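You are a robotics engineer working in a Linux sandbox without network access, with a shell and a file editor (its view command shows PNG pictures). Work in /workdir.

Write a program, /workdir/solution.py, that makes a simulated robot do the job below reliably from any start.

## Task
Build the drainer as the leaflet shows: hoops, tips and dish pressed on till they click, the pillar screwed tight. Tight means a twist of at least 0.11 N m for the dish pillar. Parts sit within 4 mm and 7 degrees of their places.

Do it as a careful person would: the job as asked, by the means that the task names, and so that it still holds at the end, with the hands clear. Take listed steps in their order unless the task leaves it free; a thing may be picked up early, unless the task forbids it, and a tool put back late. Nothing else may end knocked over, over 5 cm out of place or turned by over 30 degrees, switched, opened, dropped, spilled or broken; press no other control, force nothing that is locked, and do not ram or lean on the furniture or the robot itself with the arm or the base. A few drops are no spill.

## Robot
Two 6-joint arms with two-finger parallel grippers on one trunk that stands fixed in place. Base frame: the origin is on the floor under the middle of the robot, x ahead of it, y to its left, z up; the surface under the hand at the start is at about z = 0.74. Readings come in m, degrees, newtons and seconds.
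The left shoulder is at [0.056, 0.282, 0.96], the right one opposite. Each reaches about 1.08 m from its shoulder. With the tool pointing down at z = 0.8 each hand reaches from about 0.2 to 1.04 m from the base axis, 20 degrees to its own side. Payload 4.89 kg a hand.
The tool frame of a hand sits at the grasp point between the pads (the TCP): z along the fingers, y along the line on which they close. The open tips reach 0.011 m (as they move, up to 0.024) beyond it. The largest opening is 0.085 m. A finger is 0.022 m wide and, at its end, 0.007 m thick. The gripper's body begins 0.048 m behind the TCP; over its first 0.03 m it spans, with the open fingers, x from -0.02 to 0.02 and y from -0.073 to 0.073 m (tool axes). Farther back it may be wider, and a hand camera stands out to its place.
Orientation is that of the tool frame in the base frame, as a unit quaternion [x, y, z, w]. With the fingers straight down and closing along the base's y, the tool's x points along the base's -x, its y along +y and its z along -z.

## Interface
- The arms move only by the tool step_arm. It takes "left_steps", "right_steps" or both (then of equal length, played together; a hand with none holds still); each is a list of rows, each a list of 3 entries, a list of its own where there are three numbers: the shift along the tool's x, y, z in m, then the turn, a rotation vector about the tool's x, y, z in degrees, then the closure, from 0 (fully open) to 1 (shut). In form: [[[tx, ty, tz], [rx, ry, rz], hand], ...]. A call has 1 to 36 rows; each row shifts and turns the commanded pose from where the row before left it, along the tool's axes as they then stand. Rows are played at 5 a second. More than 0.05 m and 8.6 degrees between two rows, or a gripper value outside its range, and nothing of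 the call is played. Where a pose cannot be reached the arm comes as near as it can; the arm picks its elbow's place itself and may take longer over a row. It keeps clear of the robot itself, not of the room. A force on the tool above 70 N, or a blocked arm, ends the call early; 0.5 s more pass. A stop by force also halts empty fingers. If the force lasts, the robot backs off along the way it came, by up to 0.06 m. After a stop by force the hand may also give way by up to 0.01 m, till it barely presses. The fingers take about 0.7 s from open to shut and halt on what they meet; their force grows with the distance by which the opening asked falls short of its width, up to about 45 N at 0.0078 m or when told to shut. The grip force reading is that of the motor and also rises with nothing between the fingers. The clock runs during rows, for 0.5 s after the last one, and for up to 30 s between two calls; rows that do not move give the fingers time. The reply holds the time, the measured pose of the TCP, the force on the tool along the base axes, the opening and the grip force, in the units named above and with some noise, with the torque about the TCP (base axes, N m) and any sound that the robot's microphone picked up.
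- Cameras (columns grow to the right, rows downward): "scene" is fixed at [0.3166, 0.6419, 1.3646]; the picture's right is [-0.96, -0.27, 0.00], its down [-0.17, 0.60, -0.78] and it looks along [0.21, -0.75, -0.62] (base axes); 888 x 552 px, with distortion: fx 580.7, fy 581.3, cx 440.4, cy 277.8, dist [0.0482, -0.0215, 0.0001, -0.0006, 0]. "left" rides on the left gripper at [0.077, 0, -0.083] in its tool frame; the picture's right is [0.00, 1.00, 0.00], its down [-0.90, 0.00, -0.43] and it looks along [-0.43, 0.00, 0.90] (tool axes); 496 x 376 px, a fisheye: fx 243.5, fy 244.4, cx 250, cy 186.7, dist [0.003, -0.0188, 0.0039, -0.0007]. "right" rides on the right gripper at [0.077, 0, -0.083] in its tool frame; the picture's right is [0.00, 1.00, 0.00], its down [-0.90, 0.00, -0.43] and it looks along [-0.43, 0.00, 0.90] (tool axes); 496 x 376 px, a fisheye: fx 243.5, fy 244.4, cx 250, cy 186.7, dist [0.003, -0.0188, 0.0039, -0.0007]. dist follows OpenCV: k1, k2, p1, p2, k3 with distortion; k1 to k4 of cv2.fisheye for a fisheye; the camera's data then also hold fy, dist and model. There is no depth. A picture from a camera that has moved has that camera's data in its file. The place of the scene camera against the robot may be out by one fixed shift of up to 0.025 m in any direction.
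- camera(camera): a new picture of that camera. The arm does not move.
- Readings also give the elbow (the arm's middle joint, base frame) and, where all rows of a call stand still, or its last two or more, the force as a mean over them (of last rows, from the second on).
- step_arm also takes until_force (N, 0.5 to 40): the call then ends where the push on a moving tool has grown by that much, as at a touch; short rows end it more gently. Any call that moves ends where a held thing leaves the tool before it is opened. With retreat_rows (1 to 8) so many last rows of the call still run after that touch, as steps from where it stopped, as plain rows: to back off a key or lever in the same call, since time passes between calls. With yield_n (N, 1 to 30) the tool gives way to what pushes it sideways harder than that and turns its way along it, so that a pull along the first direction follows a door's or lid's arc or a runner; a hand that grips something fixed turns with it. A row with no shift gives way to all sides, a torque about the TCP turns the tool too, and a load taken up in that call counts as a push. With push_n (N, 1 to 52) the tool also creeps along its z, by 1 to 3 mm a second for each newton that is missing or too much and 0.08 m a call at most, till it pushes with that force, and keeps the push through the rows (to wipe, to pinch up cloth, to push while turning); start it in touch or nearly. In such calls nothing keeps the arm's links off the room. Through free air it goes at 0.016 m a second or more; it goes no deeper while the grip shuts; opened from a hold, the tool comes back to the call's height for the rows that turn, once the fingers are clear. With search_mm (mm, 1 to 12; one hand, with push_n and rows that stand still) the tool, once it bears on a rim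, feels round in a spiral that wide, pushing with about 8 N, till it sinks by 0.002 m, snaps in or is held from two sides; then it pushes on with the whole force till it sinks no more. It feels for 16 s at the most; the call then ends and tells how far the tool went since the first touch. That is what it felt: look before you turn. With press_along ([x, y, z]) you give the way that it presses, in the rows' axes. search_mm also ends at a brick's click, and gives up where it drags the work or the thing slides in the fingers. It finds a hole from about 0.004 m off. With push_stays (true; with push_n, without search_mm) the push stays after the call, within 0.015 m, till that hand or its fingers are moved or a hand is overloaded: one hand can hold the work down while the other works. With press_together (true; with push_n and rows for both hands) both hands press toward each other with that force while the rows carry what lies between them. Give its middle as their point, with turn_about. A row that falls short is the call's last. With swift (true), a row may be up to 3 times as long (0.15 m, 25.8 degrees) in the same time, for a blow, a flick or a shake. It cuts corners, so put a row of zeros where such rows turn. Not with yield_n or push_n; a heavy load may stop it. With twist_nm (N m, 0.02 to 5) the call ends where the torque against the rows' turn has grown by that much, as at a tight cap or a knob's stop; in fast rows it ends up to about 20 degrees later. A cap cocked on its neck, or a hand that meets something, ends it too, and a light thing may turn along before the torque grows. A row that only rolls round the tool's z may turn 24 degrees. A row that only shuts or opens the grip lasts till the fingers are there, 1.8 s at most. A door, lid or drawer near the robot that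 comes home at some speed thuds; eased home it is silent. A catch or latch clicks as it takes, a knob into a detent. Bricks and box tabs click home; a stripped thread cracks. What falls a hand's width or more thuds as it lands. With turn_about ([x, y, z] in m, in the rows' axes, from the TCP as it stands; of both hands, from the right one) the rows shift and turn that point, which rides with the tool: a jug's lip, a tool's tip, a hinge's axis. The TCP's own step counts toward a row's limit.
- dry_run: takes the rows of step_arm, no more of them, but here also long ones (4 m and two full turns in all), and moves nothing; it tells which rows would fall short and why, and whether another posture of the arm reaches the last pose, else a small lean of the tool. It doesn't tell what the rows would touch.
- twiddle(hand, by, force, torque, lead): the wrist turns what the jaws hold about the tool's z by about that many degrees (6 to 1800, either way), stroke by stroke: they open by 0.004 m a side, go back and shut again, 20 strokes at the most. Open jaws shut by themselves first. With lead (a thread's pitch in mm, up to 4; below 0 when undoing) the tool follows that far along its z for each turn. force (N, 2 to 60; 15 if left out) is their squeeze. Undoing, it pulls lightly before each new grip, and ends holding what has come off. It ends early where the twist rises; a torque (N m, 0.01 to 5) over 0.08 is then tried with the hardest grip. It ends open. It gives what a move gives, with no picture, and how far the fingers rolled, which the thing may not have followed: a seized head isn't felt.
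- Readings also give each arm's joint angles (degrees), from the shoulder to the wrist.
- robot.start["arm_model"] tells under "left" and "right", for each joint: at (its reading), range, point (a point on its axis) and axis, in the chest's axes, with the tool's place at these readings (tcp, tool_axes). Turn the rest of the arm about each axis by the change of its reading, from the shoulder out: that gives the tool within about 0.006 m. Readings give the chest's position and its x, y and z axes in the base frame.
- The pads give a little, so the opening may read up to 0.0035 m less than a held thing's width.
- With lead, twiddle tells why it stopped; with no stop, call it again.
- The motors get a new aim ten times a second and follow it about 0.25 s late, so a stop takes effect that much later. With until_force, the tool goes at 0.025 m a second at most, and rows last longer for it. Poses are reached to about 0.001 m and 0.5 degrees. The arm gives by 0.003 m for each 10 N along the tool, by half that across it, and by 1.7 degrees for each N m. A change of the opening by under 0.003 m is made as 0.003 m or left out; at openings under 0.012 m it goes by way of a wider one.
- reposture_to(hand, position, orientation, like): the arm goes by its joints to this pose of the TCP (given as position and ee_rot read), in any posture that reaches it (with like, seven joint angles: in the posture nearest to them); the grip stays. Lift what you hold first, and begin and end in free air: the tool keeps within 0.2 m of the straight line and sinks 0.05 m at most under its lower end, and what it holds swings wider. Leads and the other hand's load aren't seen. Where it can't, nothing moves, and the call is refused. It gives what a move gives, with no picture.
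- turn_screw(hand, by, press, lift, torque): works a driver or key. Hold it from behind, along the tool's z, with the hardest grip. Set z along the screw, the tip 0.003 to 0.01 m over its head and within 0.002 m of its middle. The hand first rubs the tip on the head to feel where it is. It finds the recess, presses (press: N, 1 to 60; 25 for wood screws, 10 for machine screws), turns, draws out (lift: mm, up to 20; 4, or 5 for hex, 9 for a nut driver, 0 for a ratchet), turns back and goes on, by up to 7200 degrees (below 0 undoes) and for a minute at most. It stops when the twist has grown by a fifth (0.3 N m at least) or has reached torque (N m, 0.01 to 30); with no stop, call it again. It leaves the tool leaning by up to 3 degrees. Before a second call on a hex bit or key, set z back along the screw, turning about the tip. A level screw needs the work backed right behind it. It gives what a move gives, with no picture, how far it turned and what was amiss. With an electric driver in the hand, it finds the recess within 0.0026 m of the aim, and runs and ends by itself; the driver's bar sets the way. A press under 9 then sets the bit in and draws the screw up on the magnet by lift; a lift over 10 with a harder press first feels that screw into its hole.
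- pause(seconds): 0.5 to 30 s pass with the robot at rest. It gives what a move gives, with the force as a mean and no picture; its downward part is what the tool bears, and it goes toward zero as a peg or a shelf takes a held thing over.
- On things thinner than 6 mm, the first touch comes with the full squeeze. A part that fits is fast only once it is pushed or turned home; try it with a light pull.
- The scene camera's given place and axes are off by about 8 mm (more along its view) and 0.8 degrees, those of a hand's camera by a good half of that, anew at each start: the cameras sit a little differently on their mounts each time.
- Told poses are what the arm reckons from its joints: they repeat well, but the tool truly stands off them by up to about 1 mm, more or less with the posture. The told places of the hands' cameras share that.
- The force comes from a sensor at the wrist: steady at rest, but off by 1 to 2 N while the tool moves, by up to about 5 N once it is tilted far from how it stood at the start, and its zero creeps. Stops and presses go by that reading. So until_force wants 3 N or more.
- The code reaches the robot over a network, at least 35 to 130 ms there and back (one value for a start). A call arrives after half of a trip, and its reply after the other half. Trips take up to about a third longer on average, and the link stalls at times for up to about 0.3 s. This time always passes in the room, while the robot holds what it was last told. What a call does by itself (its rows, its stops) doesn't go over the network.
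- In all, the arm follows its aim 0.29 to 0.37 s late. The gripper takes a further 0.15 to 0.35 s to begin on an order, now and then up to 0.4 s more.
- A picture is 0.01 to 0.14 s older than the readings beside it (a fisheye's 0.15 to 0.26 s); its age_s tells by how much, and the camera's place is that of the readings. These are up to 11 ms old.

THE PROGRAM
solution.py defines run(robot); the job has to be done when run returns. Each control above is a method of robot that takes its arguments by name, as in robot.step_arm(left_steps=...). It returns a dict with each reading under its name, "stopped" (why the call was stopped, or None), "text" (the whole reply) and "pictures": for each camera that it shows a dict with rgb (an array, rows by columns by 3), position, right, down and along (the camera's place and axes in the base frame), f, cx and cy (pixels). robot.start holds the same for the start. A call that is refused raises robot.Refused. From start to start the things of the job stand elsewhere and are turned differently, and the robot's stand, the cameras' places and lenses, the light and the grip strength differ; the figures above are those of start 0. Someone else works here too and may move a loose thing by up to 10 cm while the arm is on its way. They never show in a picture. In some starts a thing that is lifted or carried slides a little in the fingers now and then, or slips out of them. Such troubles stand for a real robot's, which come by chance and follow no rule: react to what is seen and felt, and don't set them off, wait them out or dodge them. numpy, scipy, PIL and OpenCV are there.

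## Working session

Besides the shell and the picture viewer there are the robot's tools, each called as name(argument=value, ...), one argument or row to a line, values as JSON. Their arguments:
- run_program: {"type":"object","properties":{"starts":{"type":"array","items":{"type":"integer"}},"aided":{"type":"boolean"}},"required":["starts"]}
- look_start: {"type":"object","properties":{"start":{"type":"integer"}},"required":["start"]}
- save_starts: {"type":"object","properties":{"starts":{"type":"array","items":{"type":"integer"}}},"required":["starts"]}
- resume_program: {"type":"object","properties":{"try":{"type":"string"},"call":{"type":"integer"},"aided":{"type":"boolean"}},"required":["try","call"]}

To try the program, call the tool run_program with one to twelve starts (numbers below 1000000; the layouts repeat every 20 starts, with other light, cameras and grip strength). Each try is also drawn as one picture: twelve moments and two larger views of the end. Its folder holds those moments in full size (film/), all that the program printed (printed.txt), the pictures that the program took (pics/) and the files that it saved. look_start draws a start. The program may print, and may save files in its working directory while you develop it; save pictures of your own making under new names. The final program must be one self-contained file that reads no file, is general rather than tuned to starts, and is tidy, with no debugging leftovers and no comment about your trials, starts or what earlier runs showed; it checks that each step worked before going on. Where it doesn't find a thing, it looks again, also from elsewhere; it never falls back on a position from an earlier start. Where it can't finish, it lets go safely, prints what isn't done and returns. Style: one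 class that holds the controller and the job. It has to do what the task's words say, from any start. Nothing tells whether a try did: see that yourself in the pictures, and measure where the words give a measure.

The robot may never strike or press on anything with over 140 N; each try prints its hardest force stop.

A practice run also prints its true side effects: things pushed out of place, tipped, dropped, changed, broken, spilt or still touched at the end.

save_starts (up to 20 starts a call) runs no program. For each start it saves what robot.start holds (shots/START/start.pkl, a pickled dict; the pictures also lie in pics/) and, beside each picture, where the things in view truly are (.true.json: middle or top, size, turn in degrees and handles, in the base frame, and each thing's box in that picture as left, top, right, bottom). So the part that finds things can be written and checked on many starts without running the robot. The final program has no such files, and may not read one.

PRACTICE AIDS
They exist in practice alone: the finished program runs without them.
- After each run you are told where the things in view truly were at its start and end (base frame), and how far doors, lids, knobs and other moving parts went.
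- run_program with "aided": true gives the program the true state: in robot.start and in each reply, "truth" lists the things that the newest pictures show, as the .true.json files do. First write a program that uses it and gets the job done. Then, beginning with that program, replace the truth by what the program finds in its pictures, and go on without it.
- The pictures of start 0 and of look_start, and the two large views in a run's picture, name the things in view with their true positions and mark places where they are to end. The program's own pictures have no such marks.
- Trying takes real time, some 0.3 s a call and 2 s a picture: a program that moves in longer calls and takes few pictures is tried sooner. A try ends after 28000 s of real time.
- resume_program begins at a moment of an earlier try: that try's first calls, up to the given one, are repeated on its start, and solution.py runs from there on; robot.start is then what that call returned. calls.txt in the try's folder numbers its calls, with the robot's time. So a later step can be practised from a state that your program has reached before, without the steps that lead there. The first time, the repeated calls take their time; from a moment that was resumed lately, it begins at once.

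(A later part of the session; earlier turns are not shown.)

```bash
cd /workdir/dev; cat p3_vision.py
```

```text
# ---------------------------------------------------------------- pictures

FINGER_MASKS = {}
COLOURS = (BLUE, GREY, WHITE, FLOOR, STEEL, DARK)
WHOLE = (*COLOURS, WIRE)


def told_pose(picture):
    pose = shift(*picture["position"])
    u, _, vt = np.linalg.svd(np.array([picture["right"], picture["down"], picture["along"]]).T)
    pose[:3, :3] = u @ vt
    return pose


def make_view(picture, camera, tool, opening):
    """A hand camera's picture with its lens and its pose; the camera's mount corrects the pose that is told."""
    tool = tool.copy()
    tool[:3, :3] = told_pose(picture)[:3, :3] @ camera.place[:3, :3].T
    told = tool @ camera.place
    rgb = cv2.GaussianBlur(picture["rgb"].astype(np.float32), (0, 0), 0.6)
    warmth = np.log((rgb[..., 0] + 12) / (rgb[..., 2] + 12))
    return Record(image=np.dstack([rgb, warmth]), told=told, pose=told @ camera.mount, tool=tool, opening=opening,
                  neutral=camera.neutral, focus=np.array([picture["f"], picture["fy"]]),
                  centre=np.array([picture["cx"], picture["cy"]]), lens=np.array(picture["dist"]))


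def project(view, points, pose=None):
    pose = view.pose if pose is None else pose
    local = (points - pose[:3, 3].astype(points.dtype)) @ pose[:3, :3].astype(points.dtype)
    off = np.hypot(local[..., 0], local[..., 1]) + 1e-9
    angle = np.minimum(np.arctan2(off, local[..., 2]), 1.5)
    square, (k1, k2, k3, k4) = angle * angle, view.lens.tolist()
    scale = angle * (1 + square * (k1 + square * (k2 + square * (k3 + square * k4)))) / off
    return local[..., :2] * scale[..., None] * view.focus.astype(points.dtype) + view.centre.astype(points.dtype)


def in_picture(view, pixels, border=3):
    rows, columns = view.image.shape[:2]
    return ((pixels > border).all(-1) & (pixels < (columns - 1 - border, rows - 1 - border)).all(-1)
            & (np.linalg.norm(pixels - view.centre, axis=-1) < 0.98 * view.focus[0]))


def sample(image, pixels):
    """The image at these sub-pixel places."""
    flat = pixels.reshape(-1, 2).astype(np.float32)
    grid = np.vstack([flat, np.zeros((1024 - len(flat) % 1024, 2), np.float32)]).reshape(-1, 1024, 2)
    values = cv2.remap(image, grid, None, cv2.INTER_LINEAR, borderMode=cv2.BORDER_REPLICATE)
    return values.reshape((-1,) + image.shape[2:])[:len(flat)].reshape(pixels.shape[:-1] + image.shape[2:])


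def own_gripper(view):
    """The camera's own gripper as a (shape, pose) pair, a little grown, since it hides things."""
    key = round(view.opening / MM)
    if key not in FINGER_MASKS:
        FINGER_MASKS[key] = shape(*[(piece, ROBOT) for piece in gripper_pieces(key * MM, 1.2)])
    return FINGER_MASKS[key], view.tool


def contour(view, body, pose, others=(), colours=COLOURS):
    """The points of a body's outline that this view should show, with the colours on either side.

    With WIRE among the colours the outline is whole: it takes in the stretches where only the shading differs."""
    eye = apply(inverse(pose), view.pose[:3, 3])
    edges = body.edges
    sight = edges[:, :3] - eye
    rim = (sight * edges[:, 6:9]).sum(1) * (sight * edges[:, 9:12]).sum(1) < 0
    rim &= np.isin(body.colours, colours)
    edges, sight, inner = edges[rim], sight[rim], body.colours[rim]
    out = unit(np.cross(sight, edges[:, 3:6]))
    out *= np.sign((out * (edges[:, 6:9] + edges[:, 9:12])).sum(1))[:, None]
    distance = np.linalg.norm(sight, axis=1)
    pixel = distance[:, None] / view.focus[0]
    things = [(body, pose), own_gripper(view), *others]
    depth, outer = cast(view.pose[:3, 3], unit(sight + 0.4 * pixel * out) @ pose[:3, :3].T, things)
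    keep = (depth > distance - 2.5 * pixel[:, 0]) & (outer != ROBOT) & (outer != WIRE)
    if WIRE in colours:
        keep &= cast(view.pose[:3, 3], unit(sight + 0.4 * pixel * out) @ pose[:3, :3].T, things[:1])[1] != inner
        outer = np.where((inner != BLUE) & np.isin(outer, (GREY, FLOOR)) | (outer == inner), STEEL, outer)
    else:
        keep &= outer != inner
        beyond = cast(view.pose[:3, 3], unit(sight + 2.0 * pixel * out)[keep] @ pose[:3, :3].T, things)[1]
        keep[keep] = (beyond == outer[keep]) | (inner[keep] == DARK)
    pixels = project(view, apply(pose, edges[:, :3]))
    keep &= in_picture(view, pixels)
    edges, pixels = edges[keep], pixels[keep]
    along = project(view, apply(pose, edges[:, :3] + edges[:, 3:6] * edges[:, 12:] / 2)) - pixels
    across = unit(along[:, ::-1] * (1, -1))
    across *= np.sign((across * (project(view, apply(pose, edges[:, :3] + out[keep] * MM)) - pixels)).sum(1))[:, None]
    return Record(view=view, points=edges[:, :3], across=across, inner=inner[keep], outer=outer[keep],
                  length=np.minimum(2 * np.linalg.norm(along, axis=1), 6.0))


def find_edges(line, pixels, reach):
    """Looks across a contour, up to reach pixels each way, for the colour step that belongs there."""
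    offsets = np.arange(-reach - 1, reach + 1.01, 0.5)
    along = line.across[:, ::-1] * (1, -1)
    places = pixels[:, None] + offsets[:, None] * line.across[:, None]
    profile = sum(sample(line.view.image, places + side * along[:, None]) for side in (-1, 0, 1)) / 3
    step = profile[:, 2:] - profile[:, :-2]
    level = profile[..., :3].mean((1, 2))[:, None] + 40
    redder, lighter, warmer = (step[..., 0] - step[..., 2]) / level, step[..., :3].mean(-1) / level, step[..., 3]
    inner, outer = line.inner[:, None], line.outer[:, None]
    pale = ramp(profile[:, -3:, 3].max(1) - line.view.neutral, 0.2, 0.1)[:, None] * (inner != FLOOR)
    strength = np.select(
        [inner == DARK, outer == DARK, inner == BLUE, outer == BLUE,
         (inner == STEEL) | (outer == STEEL), outer == WOOD, inner == GREY, outer == GREY],
        [lighter, -lighter, redder, -redder, np.abs(lighter) + 0.5 * np.abs(warmer), warmer + 0.5 * pale * np.abs(lighter),
         1.6 * warmer + 0.15 * lighter, -1.6 * warmer - 0.15 * lighter], np.abs(lighter))
    peaks = (strength[:, 1:-1] >= strength[:, :-2]) & (strength[:, 1:-1] > strength[:, 2:])
    offsets = offsets[2:-2]
    merit = np.minimum(strength[:, 1:-1], 0.25) * peaks * np.exp(-(offsets / reach) ** 2)
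    best, rows = merit.argmax(1), np.arange(len(pixels))
    before, top, after = (strength[rows, best + k] for k in range(3))
    line.offset = offsets[best] + 0.25 * np.clip((after - before) / (2 * top - before - after + 1e-9), -1, 1)
    line.clear = np.clip((top - 0.012) / 0.04, 0, 1) * (merit[rows, best] > 0)
    line.target = (pixels * line.across).sum(1) + line.offset


def adjust(lines, place, values, spread, reaches):
    """Finds the values with which place(line, values) puts the contours on the pictures' edges.

    spread is how far each value may be from zero. Returns the values and their covariance."""
    values, spread = np.array(values, float), np.asarray(spread, float)

    def misses(trial):
        return np.concatenate([(place(line, trial) * line.across).sum(1) - line.target for line in lines])

    for reach in reaches:
        for line in lines:
            find_edges(line, place(line, values), reach)
        trust = np.concatenate([line.clear * line.length for line in lines]) / 12
        base = misses(values)
        slopes = np.array([(misses(values + 1e-3 * d) - base) * 1e3 if d.any() else 0 * base
                           for d in np.diag(spread)]).T
        prior, step = values / np.where(spread > 0, spread, np.inf), np.zeros(len(values))
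        for _ in range(6):
            weight = trust / (1 + ((base + slopes @ step) / (0.22 * reach)) ** 2) / (0.22 * reach) ** 2
            normal = slopes.T @ (slopes * weight[:, None]) + np.eye(len(values))
            step = -np.linalg.solve(normal, slopes.T @ (weight * base) + prior)
        values = values + step * spread
    for line in lines:
        find_edges(line, place(line, values), 2.5)
    return values, np.linalg.inv(normal) * np.outer(spread, spread)


def agreement(lines):
    """The share of the contours' length that lies on an edge in the pictures."""
    length = sum(line.length.sum() for line in lines)
    return sum((line.length * line.clear * (np.abs(line.offset) < 1.3)).sum() for line in lines) / (length + 15)


def fit(body, pose, views, spread, rounds=((7, 4), (3, 2)), others=(), frames=None, colours=COLOURS):
    """Refines a body's pose on the views; spread (m and degrees) is how far off it may be.

    With frames (a pose for each view) the pose is given in these, as for a thing in the fingers."""
    frames = frames or [np.eye(4)] * len(views)
    values, found = np.zeros(6), Record(pose=pose, quality=0.0, seen=0.0, lines=[])
    for reaches in rounds:
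        lines = []
        for view, frame in zip(views, frames):
            line = contour(view, body, frame @ found.pose, others, colours)
            line.eye = inverse(frame) @ view.pose
            lines += [line] if len(line.points) > 3 else []
        if not lines:
            break
        values, cover = adjust(lines, lambda line, step: project(
            line.view, apply(nudged(pose, step), line.points), line.eye), values, spread, reaches)
        found = Record(pose=nudged(pose, values), step=values, doubt=np.sqrt(np.diag(cover)), lines=lines,
                       quality=agreement(lines), seen=sum(line.length.sum() for line in lines))
    return found


def calibrate(tray, views):
    """How a hand's camera truly sits on its mount, from views of the tray with the hand turned."""
    values = np.zeros(12 + 3 * len(views))
    spread = [0.02, 0.02, 0, 0, 0, 3] + [0.005] * 3 + [0.5] * 3 + [0.0002] * 3 * len(views)

    def mount(trial):
        return shift(*trial[6:9]) @ turn(*trial[9:12])

    def place(line, trial):
        points = apply(nudged(tray, trial[:6]), line.points) + trial[line.slot:line.slot + 3]
        return project(line.view, points, line.view.told @ mount(trial))

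    for reaches, colours in (((16, 10, 6), [FLOOR]), ((5, 3), [FLOOR, GREY]), ((2.5, 2), [FLOOR, GREY])):
        lines = []
        for k, view in enumerate(views):
            view.pose = view.told @ mount(values)
            lines.append(contour(view, TRAY, nudged(tray, values[:6]), colours=colours))
            lines[-1].slot = 12 + 3 * k
        values, _ = adjust(lines, place, values, spread, reaches)
    for view in views:
        view.pose = view.told @ mount(values)
    return Record(mount=mount(values), tray=nudged(tray, values[:6]), quality=agreement(lines))


def neutral_warmth(tray, views):
    """The warmth that a camera gives to the tray's plain floor."""
    spots = apply(tray, [[-0.042, y, TRAY_FLOOR * MM] for y in np.linspace(-0.12, 0.12, 25)])
    pixels = [project(view, spots) for view in views]
    return np.median(np.concatenate([sample(v.image, p[in_picture(v, p)])[:, 3] for v, p in zip(views, pixels)]))


# ---------------------------------------------------------------- finding things in several views

CELL, LAYER, GROUND = 0.003, 0.006, 0.002
BOARD_SLOPE = 2.5


def silhouette(view, things, grow=0):
    """Mask of the pixels that the (shape, pose) pairs cover."""
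    mask = np.zeros(view.image.shape[:2], np.uint8)
    for body, pose in things:
        for piece in body.solids:
            pixels = project(view, apply(pose, np.vstack([piece.corners, piece.edges[:, :3]])))
            cv2.fillConvexPoly(mask, cv2.convexHull(pixels.round().astype(np.int32)), 1)
    return cv2.dilate(mask, np.ones((2 * grow + 1,) * 2, np.uint8)) > 0


def slide(body, pose, before, after):
    """How far, in the tool's axes, a part held at this pose has slid down between two views of that hand."""
    shown = silhouette(before, [(body, before.tool @ pose)], 1) & ~silhouette(before, [own_gripper(before)], 1)
    pixels, down = np.argwhere(shown)[:, ::-1], -after.tool[2, :3]
    points = apply(before.tool @ pose, body.edges[:, :3])
    points = points[KDTree(project(before, points)).query(pixels)[1]]
    flow = project(before, points + before.tool[:3, :3] @ down * MM) - project(before, points)

    def steps(view, at):
        ahead, behind = (np.log(sample(view.image, at + side * unit(flow))[:, :3] + 20) for side in (1, -1))
        return unit(ahead - behind) * np.minimum(np.linalg.norm(ahead - behind, axis=1), 0.2)[:, None]

    first, distances = steps(before, pixels), np.arange(0, 10, 0.5)
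    first *= np.linalg.norm(first, axis=1, keepdims=True)
    likeness = np.array([np.abs((first * steps(after, pixels + flow * d)).sum(1)).sum() for d in distances])
    return down * distances[likeness.argmax()] * MM * (likeness.max() > 1.15 * likeness[:3].max())


def ramp(values, low, high):
    return np.clip((values - low) / (high - low), 0, 1)


def colour_classes(view, hidden=(), tray=None):
    """For each pixel: is it usable, and is it blue, not wood, neither of these nor the tray's floor, or dark."""
    rows, columns = view.image.shape[:2]
    usable = in_picture(view, np.dstack(np.meshgrid(np.arange(columns), np.arange(rows))))
    usable &= ~silhouette(view, [own_gripper(view), *hidden], 3)
    red, green, _, warmth = np.moveaxis(view.image, 2, 0)
    warmth = warmth - view.neutral
    wood = ramp(warmth, 0.12, 0.26) * ramp((red - green) / (green + 12), -0.06, 0.0)
    level = view.image[..., :3].mean(2)
    level = level / np.percentile(level[usable & ((wood > 0.9) | (wood.max() <= 0.9))], 60)
    blue = ramp(warmth, -0.26, -0.42)
    plain = (1 - wood) * (1 - blue)
    floor = tray is not None and silhouette(view, [(TRAY, tray)]) & usable
    if np.any(floor):
        plain[floor] *= ramp(np.abs(level[floor] / np.percentile(level[floor], 70) - 1), 0.1, 0.25)
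    maps = [np.ones_like(blue), blue, 1 - wood, plain, (1 - blue) * ramp(level, 0.72, 0.55)]
    return (np.dstack(maps) * usable[..., None]).astype(np.float32)


def occupancy(views, low, high, heights, cell=CELL, hidden=(), least=1.5, tray=None):
    """For a grid over the table: in what share of the views each cell shows each colour class."""
    xs, ys = (np.arange(a, b, cell, dtype=np.float32) for a, b in zip(low, high))
    points = np.stack(np.meshgrid(xs, ys, np.float32(0), indexing="ij"), -1)[:, :, 0]
    total = np.zeros((5, len(heights), len(xs), len(ys)), np.float32)
    for view in views:
        classes = colour_classes(view, hidden, tray)
        for k, height in enumerate(heights):
            points[..., 2] = TABLE + height
            total[:, k] += np.moveaxis(cv2.remap(classes, project(view, points), None, cv2.INTER_NEAREST), 2, 0)
    total[1:] /= np.maximum(total[0], least)
    return Record(low=np.array(low), count=total[0], solid=total[2],
                  share={BLUE: total[1], FLOOR: total[2], GREY: total[3], WHITE: total[3], STEEL: total[3],
                         DARK: total[4]})


def template(body):
    """Points inside a body and points just outside it, for each of its colours."""
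    if not hasattr(body, "template"):
        step = np.clip(body.radius / 20, 0.002, 0.006)
        axes = [np.arange(a - 0.012, b + 0.012, step) for a, b in zip(body.corners.min(0), body.corners.max(0))]
        points = np.stack(np.meshgrid(*axes), -1).reshape(-1, 3) + 1e-4
        body.template, shuffle = {}, np.random.default_rng(0).permutation
        for colour in {FLOOR} if body is TRAY else {s.colour for s in body.solids} - {WIRE}:
            away, flat = outside([s for s in body.solids if s.colour == colour], points), colour in (DARK, FLOOR, STEEL)
            inner, outer = points[away < flat * step / 2], points[(away > 0.006) & (away < 0.011)]
            if flat:
                outer = outer[np.abs(outer - inner.mean(0))[:, np.ptp(inner, axis=0).argmin()] < 0.005]
            body.template[colour] = shuffle(inner)[:70], shuffle(outer)[:110]
    return body.template


def inside(body):
    return np.vstack([body.middles, *[inner for inner, _ in template(body).values()]])


def candidates(grid, body, rest, yaws, count):
    """The likeliest poses of a body that lies on the table in the pose rest, each with a score."""
    border = int(body.radius / CELL * 2) + 8
    layers, rows, columns = grid.count.shape
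    padded = {colour: np.pad(grid.share[colour] ** 2, ((0, 0), (border,) * 2, (border,) * 2))
              for colour in template(body)}
    best, best_yaw = np.zeros((rows, columns), np.float32), np.zeros((rows, columns))
    for yaw in yaws:
        score = np.zeros_like(best)
        for colour, groups in template(body).items():
            for sign, points in zip((1, -1), groups):
                points = apply(turn(z=yaw) @ rest, points)
                points = points[points[:, 2] > 0]
                total = np.zeros_like(best)
                for (i, j), height in zip((points[:, :2] / CELL).round().astype(int) + border, points[:, 2]):
                    total += padded[colour][min(int(height / LAYER), layers - 1), i:i + rows, j:j + columns]
                score += sign * total / len(points) / len(padded)
        best_yaw[score > best] = yaw
        best = np.maximum(best, score)
    peaks = np.argwhere((best == ndimage.maximum_filter(best, 9)) & (best > 0.15))
    peaks = sorted(peaks, key=lambda at: -best[tuple(at)])[:count]
    return [(best[tuple(at)], shift(*(grid.low + at * CELL), TABLE) @ turn(z=best_yaw[tuple(at)]) @ rest)
            for at in peaks]


def best_views(views, body, pose, count):
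    """The nearest of the views that show this place."""
    middle = apply(pose, body.middle)

    def shows(view):
        way = middle - view.pose[:3, 3]
        return (in_picture(view, project(view, middle), 15)
                and cast(view.pose[:3, 3], unit(way)[None], [own_gripper(view)])[0][0] > np.linalg.norm(way))

    return sorted(filter(shows, views), key=lambda view: np.linalg.norm(view.pose[:3, 3] - middle))[:count]


def find_tray(views, load=()):
    """The best fit of the tray; load holds what is built on it, as (shape, pose on the tray) pairs."""
    grid = occupancy(views, (0.35, -0.45), (0.9, 0.45), [0.008], least=1)
    guesses = [pose @ turn(z=flip) for _, pose in candidates(grid, TRAY, np.eye(4), range(-90, 90, 3), 2)
               for flip in (0, 180)]
    fits = [fit(TRAY, pose, best_views(views, TRAY, pose, 1), [0.01, 0.01, 0.01, 0, 0, 3], ((9, 5), (3, 2)),
                [(body, pose @ place) for body, place in load]) for pose in guesses]
    return max(fits, key=lambda found: found.quality, default=None)


def freedom(kind, pose, distance):
    """How far a loose part may be from this pose, for fit."""
    if standing(pose):
        return [distance, distance, 0, 0, 0, 2000 * distance if KINDS[kind].symmetry else 0]
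    return [distance, distance, 0.0005, 1, 1, 2500 * distance]


def overlap(a, b):
    """Whether two parts would take up the same room."""
    points = apply(inverse(a.pose) @ b.pose, inside(KINDS[b.kind].shape))
    return np.mean(outside(KINDS[a.kind].shape.solids, points) < 0.002) > 0.12


def guess_parts(views, grid, kind, rest, count, known):
    """The best fitting places for a part that rests in this way."""
    body, fallen = KINDS[kind].shape, not upright(rest)
    yaws = np.arange(0, 360 if fallen else KINDS[kind].symmetry or 1, 0.3 / body.radius)
    mark = max(KINDS[kind].marks, key=lambda mark: apply(rest, mark.middle)[2])
    for _, pose in candidates(grid, mark, rest, yaws, count):
        starts = [pose]
        if fallen:
            starts += [shift(*(step * pose[:2, 2])) @ pose for step in (-0.006, 0.006)]
            starts += [about(apply(start, body.middle), turn(z=180)) @ start for start in starts]
        near = best_views(views, body, pose, 4)
        best = max((fit(body, start, near, freedom(kind, pose, 0.004), ((5, 3), (2.5, 2)), known) for start in starts),
                   key=lambda found: found.quality)
        yield Record(kind=kind, pose=best.pose, quality=best.quality)


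def volume(views, low, high, known, ground):
    """Grids over the table, by x, y and z: the colours that known things don't explain, and the room that is taken."""
    heights, origin = np.arange(-CELL / 2, 0.15, CELL), np.array([*low - CELL / 2, TABLE - CELL])
    blues = [(Record(solids=[s for s in body.solids if s.colour == BLUE]), pose) for body, pose in known]
    shares = occupancy(views, low, high, heights, hidden=[thing for thing in known if thing[0] is not TRAY],
                       tray=next(pose for body, pose in known if body is TRAY)).share
    shares[BLUE] = occupancy(views, low, high, heights, hidden=blues).share[BLUE]
    shares = {colour: np.moveaxis(share, 0, 2) ** 2 for colour, share in shares.items()}
    edges = [corner + CELL * np.arange(size + 1) for corner, size in zip(origin, shares[BLUE].shape)]
    filled = np.histogramdd(np.vstack([apply(pose, skin(body)) for body, pose in known]), edges)[0] > 0
    cells = (np.moveaxis(np.indices(filled.shape[:2]), 0, 2) * CELL + low - ground.low) / GROUND
    under = heights < sample(ground.heights, cells[..., ::-1])[..., None]
    return Record(origin=origin, shares=shares, taken=under | ndimage.binary_closing(filled, np.ones((3, 3, 1))))


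def tumbles(room, body, mark, count):
    """The likeliest poses, in any attitude, of a body that shows a mark and lies as low as other things let it."""
    random, points = np.random.default_rng(0), template(mark)
    colour = BLUE if BLUE in points else min(points)
    anchors = points[colour][0]
    pivot, core = anchors.mean(0), inside(body)

    def at(field, spots, turns, places):
        cells = (((spots - pivot) @ turns.transpose(0, 2, 1) + (places - room.origin)[:, None]) / CELL).astype(int)
        return field.ravel()[np.ravel_multi_index(np.moveaxis(cells, 2, 0), field.shape, mode="clip")].mean(1)

    def merit(turns, places):
        fill = np.mean([at(room.shares[c], inner, turns, places) - at(room.shares[c], outer, turns, places)
                        for c, (inner, outer) in points.items()], 0)
        return fill - 1.5 * at(room.taken, core, turns, places) - 2 * (places + turns @ (core.mean(0) - pivot))[:, 2]

    cells = np.argwhere((room.shares[colour] > 0.5) & ~room.taken)
    if len(cells) < 20:
        return []
    turns = Rotation.from_quat(random.normal(size=(8000, 4))).as_matrix()
    places = room.origin + CELL * (random.choice(cells, 8000) + 0.5)
    places -= np.einsum("nij,nj->ni", turns, random.choice(anchors, 8000) - pivot)
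    merits = merit(turns, places)
    for size, keep in zip(np.geomspace(1, 0.12, 70), np.geomspace(1200, 200, 70).astype(int)):
        order = np.argsort(-merits)[:keep]
        turns, places, merits = turns[order], places[order], merits[order]
        steps = size * random.normal(size=(keep, 6)) * (random.random((keep, 6)) < 0.5)
        trial = turns @ Rotation.from_rotvec(0.4 * steps[:, 3:]).as_matrix(), places + 0.006 * steps[:, :3]
        better = (trial_merits := merit(*trial)) > merits
        turns[better], places[better], merits[better] = trial[0][better], trial[1][better], trial_merits[better]
    poses, extents = [], []
    for k in np.argsort(-merits):
        pose = shift(*places[k] - turns[k] @ pivot)
        pose[:3, :3] = turns[k]
        corners = apply(pose, body.corners)
        extent = np.r_[corners.min(0), corners.max(0), pose[:3, 3]]
        if len(poses) < count and all(np.abs(extent - other).max() > 0.01 for other in extents):
            poses, extents = poses + [pose], extents + [extent]
    return poses


def clearance(body, pose, things):
    """How far a body is from the table and the (shape, pose) pairs; below zero where it is in them."""
    points = apply(pose, body.edges[:, :3])
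    near = [outside(other.solids, apply(inverse(place), points)).min() for other, place in things
            if np.linalg.norm(apply(place, other.middle) - apply(pose, body.middle)) < body.radius + other.radius + 0.01]
    return min([points[:, 2].min() - TABLE, *near])


def guess_tumbled(views, room, kind, known):
    """The best fitting poses for a part that may have fallen anyhow, also onto the tray or other parts."""
    body = KINDS[kind].shape

    def refit(pose, angle, colours):
        return fit(body, pose, best_views(views, body, pose, 5), [0.003] * 3 + [angle] * 3, ((5, 3), (2.5, 2)),
                   known, colours=colours)

    starts = [pose for mark in KINDS[kind].marks for pose in tumbles(room, body, mark, 12)]
    if kind == "hoop" and starts:
        sleeve = max((refit(pose, 5, [BLUE]) for pose in starts), key=lambda found: found.quality).pose
        starts += [sleeve @ about((0, 0, SLEEVE * MM), turn(x=roll)) for roll in range(0, 360, 8)]
    fits = [refit(pose, 4, WHOLE) for pose in starts if -0.007 < clearance(body, pose, known) < 0.015]
    for found in sorted(fits, key=lambda found: -found.quality)[:5]:
        found = refit(found.pose, 2, WHOLE)
        pose = found.pose
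        print("      tumbled", kind, round(found.quality, 2), pose[:3, 3].round(4), pose[:3, 2].round(2), round(clearance(body, pose, known) / MM, 1))  #dev
        if -0.004 < clearance(body, pose, known) < 0.006:
            on_table = pose[2, 2] > 0.997 and pose[2, 3] < TABLE + 0.003
            yield Record(kind=kind, pose=levelled(pose) if on_table else pose, quality=found.quality - 0.05)


def identify(views, wanted, low, high, known, ground):
    """Finds up to wanted[kind] parts between two corners of the table: the clear ones first, as they hide others."""
    parts = []

    def missing(kind):
        return wanted[kind] - sum(part.kind == kind for part in parts)

    for clear, fallen in ((0.75, False), (0.75, True), (0.62, True), (0, True)):
        if not any(map(missing, wanted)):
            break
        things = [*known, *[(KINDS[part.kind].shape, part.pose) for part in parts]]
        grid = occupancy(views, low, high, np.arange(LAYER / 2, 0.1, LAYER), hidden=things)
        guesses = [guess for kind in filter(missing, wanted) for rest in [np.eye(4)] + KINDS[kind].fallen * fallen
                   for guess in guess_parts(views, grid, kind, rest, missing(kind) + 6, things)]
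        if ground and clear < 0.75:
            room = volume(views, low, high, things, ground)
            guesses += [guess for kind in filter(missing, wanted) for guess in guess_tumbled(views, room, kind, things)]
        for guess in sorted(guesses, key=lambda guess: -guess.quality):
            if (guess.quality > max(clear, KINDS[guess.kind].convincing) and missing(guess.kind)
                    and not any(overlap(guess, part) or overlap(part, guess) for part in parts)):
                parts.append(guess)
    return parts


def fixtures(views, low, high, known):
    """A map of the heights of all else that stands on the table."""
    cell, heights = 2 * CELL, np.arange(LAYER / 2, 0.27, 2 * LAYER)
    grid = occupancy(views, low, high, heights, cell, known, least=0.5)
    filled = (grid.solid > 0.8) | (grid.count < 0.5)
    filled[0] = ndimage.binary_opening((grid.solid[0] > 0.8) & (grid.count[0] > 1.5), np.ones((2, 2)))
    other_table = ndimage.binary_dilation(np.mean(grid.solid[0] > 0.5, 0) > 0.85, iterations=3)
    filled[0][:, other_table] = False
    carved = np.cumprod(filled, 0).sum(0) * 2 * LAYER
    patches, _ = ndimage.label(ndimage.minimum_filter(ndimage.maximum_filter(filled[0], 5), 5))
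    boards = (np.bincount(patches.ravel())[patches] * cell ** 2 > 0.015) & (patches > 0)
    leaning = np.minimum(ndimage.maximum_filter(carved, 7), 0.02 + BOARD_SLOPE * cell * np.cumsum(boards, 0))
    return ndimage.zoom(np.where(boards, leaning, carved), round(cell / GROUND), order=0).astype(np.float32)
```

```bash
cd /workdir/dev; cat p4_room.py
```

```text
# ---------------------------------------------------------------- reach and room for the hands

MARGINS, WEIGHTS = np.array([(0.002, 16.0), (0.005, 8.0), (0.009, 3.0), (0.014, 1.2), (0.022, 0.4)]).T
BLOCKED = 24.0
FINGER_GAP = 0.0012
LONGEST_RETREAT = 0.11
JOINT_RADIUS = 0.06
RELIEF = np.array([0.13, 0.12])


def surface(corners, spacing):
    """Points all over the convex hull of these corners."""
    points = []
    for a, b, c in corners[ConvexHull(corners).simplices]:
        count = int(np.linalg.norm([b - a, c - a, c - b], axis=1).max() / spacing) + 1
        i, j = np.triu_indices(count + 1)
        points.append(a + np.outer(i / count, b - a) + np.outer(1 - j / count, c - a))
    points = np.vstack([corners, *points])
    return points[np.unique((points / spacing).round(), axis=0, return_index=True)[1]]


def skin(body):
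    if not hasattr(body, "skin"):
        body.skin = np.vstack([surface(s.corners, 0.0025 + s.radius / 60) for s in body.solids + body.allowance])
    return body.skin


def widened(heights, cell):
    """A height map widened by each of the margins."""
    sizes = 2 * (MARGINS / cell).round().astype(int) - 1
    return np.dstack([cv2.dilate(heights, cv2.getStructuringElement(cv2.MORPH_ELLIPSE, (n, n))) for n in sizes])


@cache
def hand_model(millimetres):
    """The gripper at an opening, with its camera: points on it, and a map of how far it reaches along its z."""
    pieces = gripper_pieces(millimetres * MM) + [block(44, 40, 2, -120, -74, (81, 0)), block(40, 30, 2, -125, -95, (45, 0))]
    relief = np.full((2 * RELIEF / MM).round().astype(int), -1, np.float32)
    for piece in pieces:
        points = surface(piece * MM, 0.0009)
        np.maximum.at(relief, tuple(((points[:, :2] + RELIEF) / MM).round().astype(int).T), points[:, 2])
    relief = cv2.morphologyEx(relief, cv2.MORPH_CLOSE, np.ones((3, 3)))
    return Record(points=np.vstack([surface(piece * MM, 0.007) for piece in pieces]), corners=np.vstack(pieces) * MM,
                  relief=widened(relief, MM) + np.minimum(MARGINS, 0.006).astype(np.float32))


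def hand_at(opening):
    return hand_model(round(opening / MM))


def lowest(tool, opening):
    """The height of the hand's lowest point."""
    return apply(tool, hand_at(opening).corners)[:, 2].min()


def top_of(part):
    return apply(part.pose, part.shape.corners)[:, 2].max()


def backed(tool, opening, height):
    """The tool pose drawn back along the fingers, within limits, till the whole hand is above this height."""
    return tool @ shift(z=-np.clip((lowest(tool, opening) - height) / tool[2, 2], 0.02, LONGEST_RETREAT))


def swept(points, tool, *openings):
    """How deep the points reach, for each margin, into the way of a hand that comes along its fingers to this pose."""
    local = (points - tool[:3, 3]) @ tool[:3, :3]
    local = local[(np.abs(local[:, :2]) < RELIEF - MM).all(1) & (local[:, 2] < 0.032)]
    cells = tuple(((local[:, :2] + RELIEF) / MM).round().astype(int).T)
    return np.max([(hand_at(opening).relief[cells] - local[:, 2:]).max(0, initial=-1) for opening in openings], 0)


def measure_arm(start, hand):
    """The lengths of an arm, and the place of its shoulder, from the robot's own model."""
    model = start["arm_model"][hand]
    point, axis, tcp = np.array(model["point"]), np.array(model["axis"]), np.array(model["tcp"])
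    return Record(base=start["chest position"] + point[0] @ np.array(start["chest axes"]),
                  offset=(point[0] - tcp) @ axis[1], link=(point[6] - point[5]) @ axis[5] * np.sign(axis[5][0]),
                  wrist=abs((tcp - point[5]) @ axis[6]),
                  span=sum(np.linalg.norm(np.cross(point[b] - point[a], axis[1])) for a, b in ((1, 3), (3, 4))))


def yaw_of(tool):
    return wrapped(heading(tool[:3, 1]) - 90)


def posture(arm, tool):
    """How an arm stands for a tool pose; yaw is the tool's, counted the way round that the wrist can take."""
    centre = tool[:3, 3] - arm.wrist * tool[:3, 2]
    way = centre - arm.base
    azimuth = heading(way) + np.degrees(np.arcsin(np.clip(arm.offset / np.hypot(way[0], way[1]), -1, 1)))
    ahead, across = turn(z=azimuth)[:3, :2].T
    link = unit(np.cross(tool[:3, 2], across))
    joint, twist = centre - arm.link * link, wrapped(yaw_of(tool) - azimuth)
    roll = twist + wrapped(heading([-link @ tool[:3, 0], -link @ tool[:3, 1]]) - twist)
    return Record(yaw=azimuth + twist, roll=max(abs(roll), abs(twist)), skew=abs(tool[:3, 2] @ across),
                  stretch=np.hypot((joint - arm.base) @ ahead, (joint - arm.base)[2]) / arm.span,
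                  joints=np.array([centre, joint, joint + arm.offset * across]))


def slant(tool):
    """A cost for a hand that leans far."""
    return 4 * min(max(tool[2, 2] + 0.75, 0) / 0.45, 2)


def meets_robot(arm, tool):
    """Whether the wrist would come near the trunk or the other arm's shoulder."""
    joints = posture(arm, tool).joints[:2, :2]
    return joints[:, 0].min() < 0.2 or np.linalg.norm(joints - arm.base[:2] * (1, -1), axis=1).min() < 0.315


def strain(arm, tool):
    """A cost that grows as the arm nears the end of its reach, at this pose and on the way to it."""
    cost = slant(tool)
    if meets_robot(arm, tool @ shift(z=-LONGEST_RETREAT)):
        return np.inf
    for pose, limit in ((tool, 0.99), (tool @ shift(z=-0.05), 0.996), (shift(z=0.12) @ tool, 1.03)):
        stance = posture(arm, pose)
        if not 0.27 < stance.stretch < limit or stance.roll > 163 or stance.skew > 0.85 - 0.08 * (stance.roll > 100):
            return np.inf
        cost += 0.7 * (ramp(stance.stretch, 0.88, 1) + ramp(stance.stretch, 0.4, 0.27) + ramp(stance.roll, 130, 200))
    return cost + 8 * ramp(stance.stretch, 0.985, 1.03)


def drawn_in(arm, tool):
    """The tool pose, moved toward the shoulder as far as is needed to reach it."""
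    inward = unit(arm.base[:2] - tool[:2, 3])
    poses = (shift(*distance * inward) @ tool for distance in np.arange(0, 0.15, 0.004))
    return next((pose for pose in poses if posture(arm, pose).stretch < 0.992), tool)


def terrain(ground, things):
    """The fixtures and the (shape, pose) pairs: as height maps for each margin, and as points on their surfaces."""
    tops = np.zeros_like(ground.heights)
    pieces = [apply(pose, piece.corners) for body, pose in things for piece in body.solids]
    for corners in sorted(pieces, key=lambda corners: corners[:, 2].max()):
        cells = ((corners[:, 1::-1] - ground.low[::-1]) / GROUND * 16).round().astype(np.int32)
        cv2.fillConvexPoly(tops, cv2.convexHull(cells), float(corners[:, 2].max() - TABLE), cv2.LINE_8, 4)
    heights = np.maximum(ground.heights, tops)
    heights[heights <= 0] = -0.01
    filled = ground.heights[::3, ::3, None] > np.arange(0.001, 0.3, 0.012)
    shell = np.argwhere(filled & ~ndimage.binary_erosion(filled)) * (3 * GROUND, 3 * GROUND, 0.012)
    points = np.vstack([shell + (*ground.low + GROUND, TABLE + 0.012), *[apply(pose, skin(body)) for body, pose in things]])
    return Record(low=ground.low, heights=widened(heights, GROUND) + TABLE, points=points, near={})


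def depths(land, points):
    """How deep the points reach into the terrain, for each margin."""
    cells = np.clip(((points[:, :2] - land.low) / GROUND).round().astype(int), 0, np.array(land.heights.shape[:2]) - 1)
    return (land.heights[cells[:, 0], cells[:, 1]] - points[:, 2:]).max(0)


def nearness(deep):
    deep = np.maximum(deep, 0)
    return WEIGHTS @ (np.minimum(deep / 0.008, 1) + deep) + BLOCKED * (deep[0] > 0.0012)


def crowding(land, tool, way):
    """A cost that grows as a hand that comes to this pose, and shuts there, gets near to things."""
    if lowest(tool, way.width) < TABLE + FINGER_GAP:
        return np.inf
    key = tuple((tool[:3, 3] / 0.03).round())
    if key not in land.near:
        off = land.points - np.multiply(key, 0.03)
        land.near[key] = land.points[np.hypot(off[:, 0], off[:, 1]) < np.clip(0.1 + 3 * off[:, 2], 0.075, 0.3)]
    return nearness(swept(land.near[key], tool, way.opening, way.width))


def wrist_points(arm, tool):
    """Points round the joints of the wrist."""
    ball = JOINT_RADIUS * unit(np.array([way for way in product((-1, -0.4, 0.4, 1), repeat=3)]))
    return (posture(arm, tool).joints[:, None] + ball).reshape(-1, 3)


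def arm_cost(land, arm, tool):
    cost = strain(arm, tool)
    return cost + nearness(depths(land, wrist_points(arm, tool))) if cost < np.inf else cost


def putting(land, arm, tool, way):
    """The cost of a hand that comes straight down to this pose and leaves it along its fingers."""
    cost = arm_cost(land, arm, tool)
    if cost == np.inf:
        return cost
    down = nearness(depths(land, apply(tool, hand_at(way.width).points))) if leans(tool) else 0
    return cost + max(crowding(land, tool, way), down)


def between(arm, start, goal, shares):
    """Tool poses on the straight way from start to goal."""
    yaws = [posture(arm, pose).yaw for pose in (start, goal)]
    level = [turn(z=-yaw) @ pose for yaw, pose in zip(yaws, (start, goal))]
    swing, poses = rotation_vector(inverse(level[0]) @ level[1]), []
    for share in shares:
        poses.append(turn(z=yaws[0] + share * (yaws[1] - yaws[0])) @ level[0] @ turn(*share * swing))
        poses[-1][:3, 3] = start[:3, 3] + share * (goal[:3, 3] - start[:3, 3])
    return poses


def at_height(pose, z):
    return shift(z=z - pose[2, 3]) @ pose


def grasps(kind, lean=0):
    """Ways to take a part from its top: tool poses in the part's frame, with the width and the opening there.

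    slack is how far short of such a pose the fingers still get a hold."""
    spec = KINDS[kind]
    tilt = about((0, 0, finger_reach(spec.width) - 0.012), turn(y=lean))
    return [Record(pose=pointing_down(aside, 0, spec.hold + finger_reach(spec.width), yaw) @ tilt, width=spec.width,
                   opening=spec.width + 2 * spec.play, slack=0.0025, cost=abs(aside) * 120 + abs(lean) / 20)
            for yaw in range(0, 360, spec.symmetry if kind in ("hoop", "cup") else 15)
            for aside in ((0, -0.009, 0.009) if kind == "hoop" else (0,))]


def pinches(part):
    """Ways to take a part across one of its bars, from any side that faces up."""
    ways = []
    for bar in KINDS[part.kind].bars:
        up = (part.pose @ bar.frame)[2, :3]
        rolls = bar.rolls or np.degrees(np.arctan2(-up[1], up[2])) + np.array([0, -30, 30, -60, 60, -90, 90, 135, -135, 180])
        for roll, lean, flip in product(rolls, range(-60, 61, 15), (0, 180)):
            side = bar.frame @ turn(x=roll)
            tool = turn(y=lean) @ pointing_down(0, 0, 0, flip) @ shift(z=0.012 - finger_reach(bar.width))
            facing = (part.pose @ side @ tool)[2]
            if facing[2] > -0.45 or abs(facing[1]) > 0.55:
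                continue
            deepest = 0.012 * np.cos(np.radians(lean)) + 0.011 * np.sin(np.radians(abs(lean)))
            for bite, play in product((0.0035, 0.0055, 0.008, 0.012), (0.006, 0.003)):
                pose = side @ shift(z=deepest - bite) @ tool
                if swept(skin(part.shape), pose, bar.width + 2 * play)[0] <= 0:
                    ways.append(Record(pose=pose, width=bar.width, opening=bar.width + 2 * play,
                                       slack=max(bite - 0.002, 0.0025),
                                       cost=bar.cost + 0.03 / bite + 0.02 / play + 2 * abs(facing[1]) - 5.5))
    return ways


def lying_down(part):
    """The attitudes in which a part lies on its side that are nearest to its present one."""
    spec = KINDS[part.kind]
    rests = [rest @ turn(z=roll) for rest in spec.fallen if rest[2, 2] > -0.5 for roll in range(0, 360, spec.symmetry or 10)]
    nearest = max(rests, key=lambda rest: rest[2, :3] @ part.pose[2, :3])
    upside_down = part.pose[2, 2] < -0.9
    return [nearest @ turn(z=roll) for roll in range(0, 360, max(spec.symmetry, 90) if upside_down else 360)]


def cheapest(plans):
    return min(plans, key=lambda plan: plan.cost, default=Record(cost=np.inf))
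```

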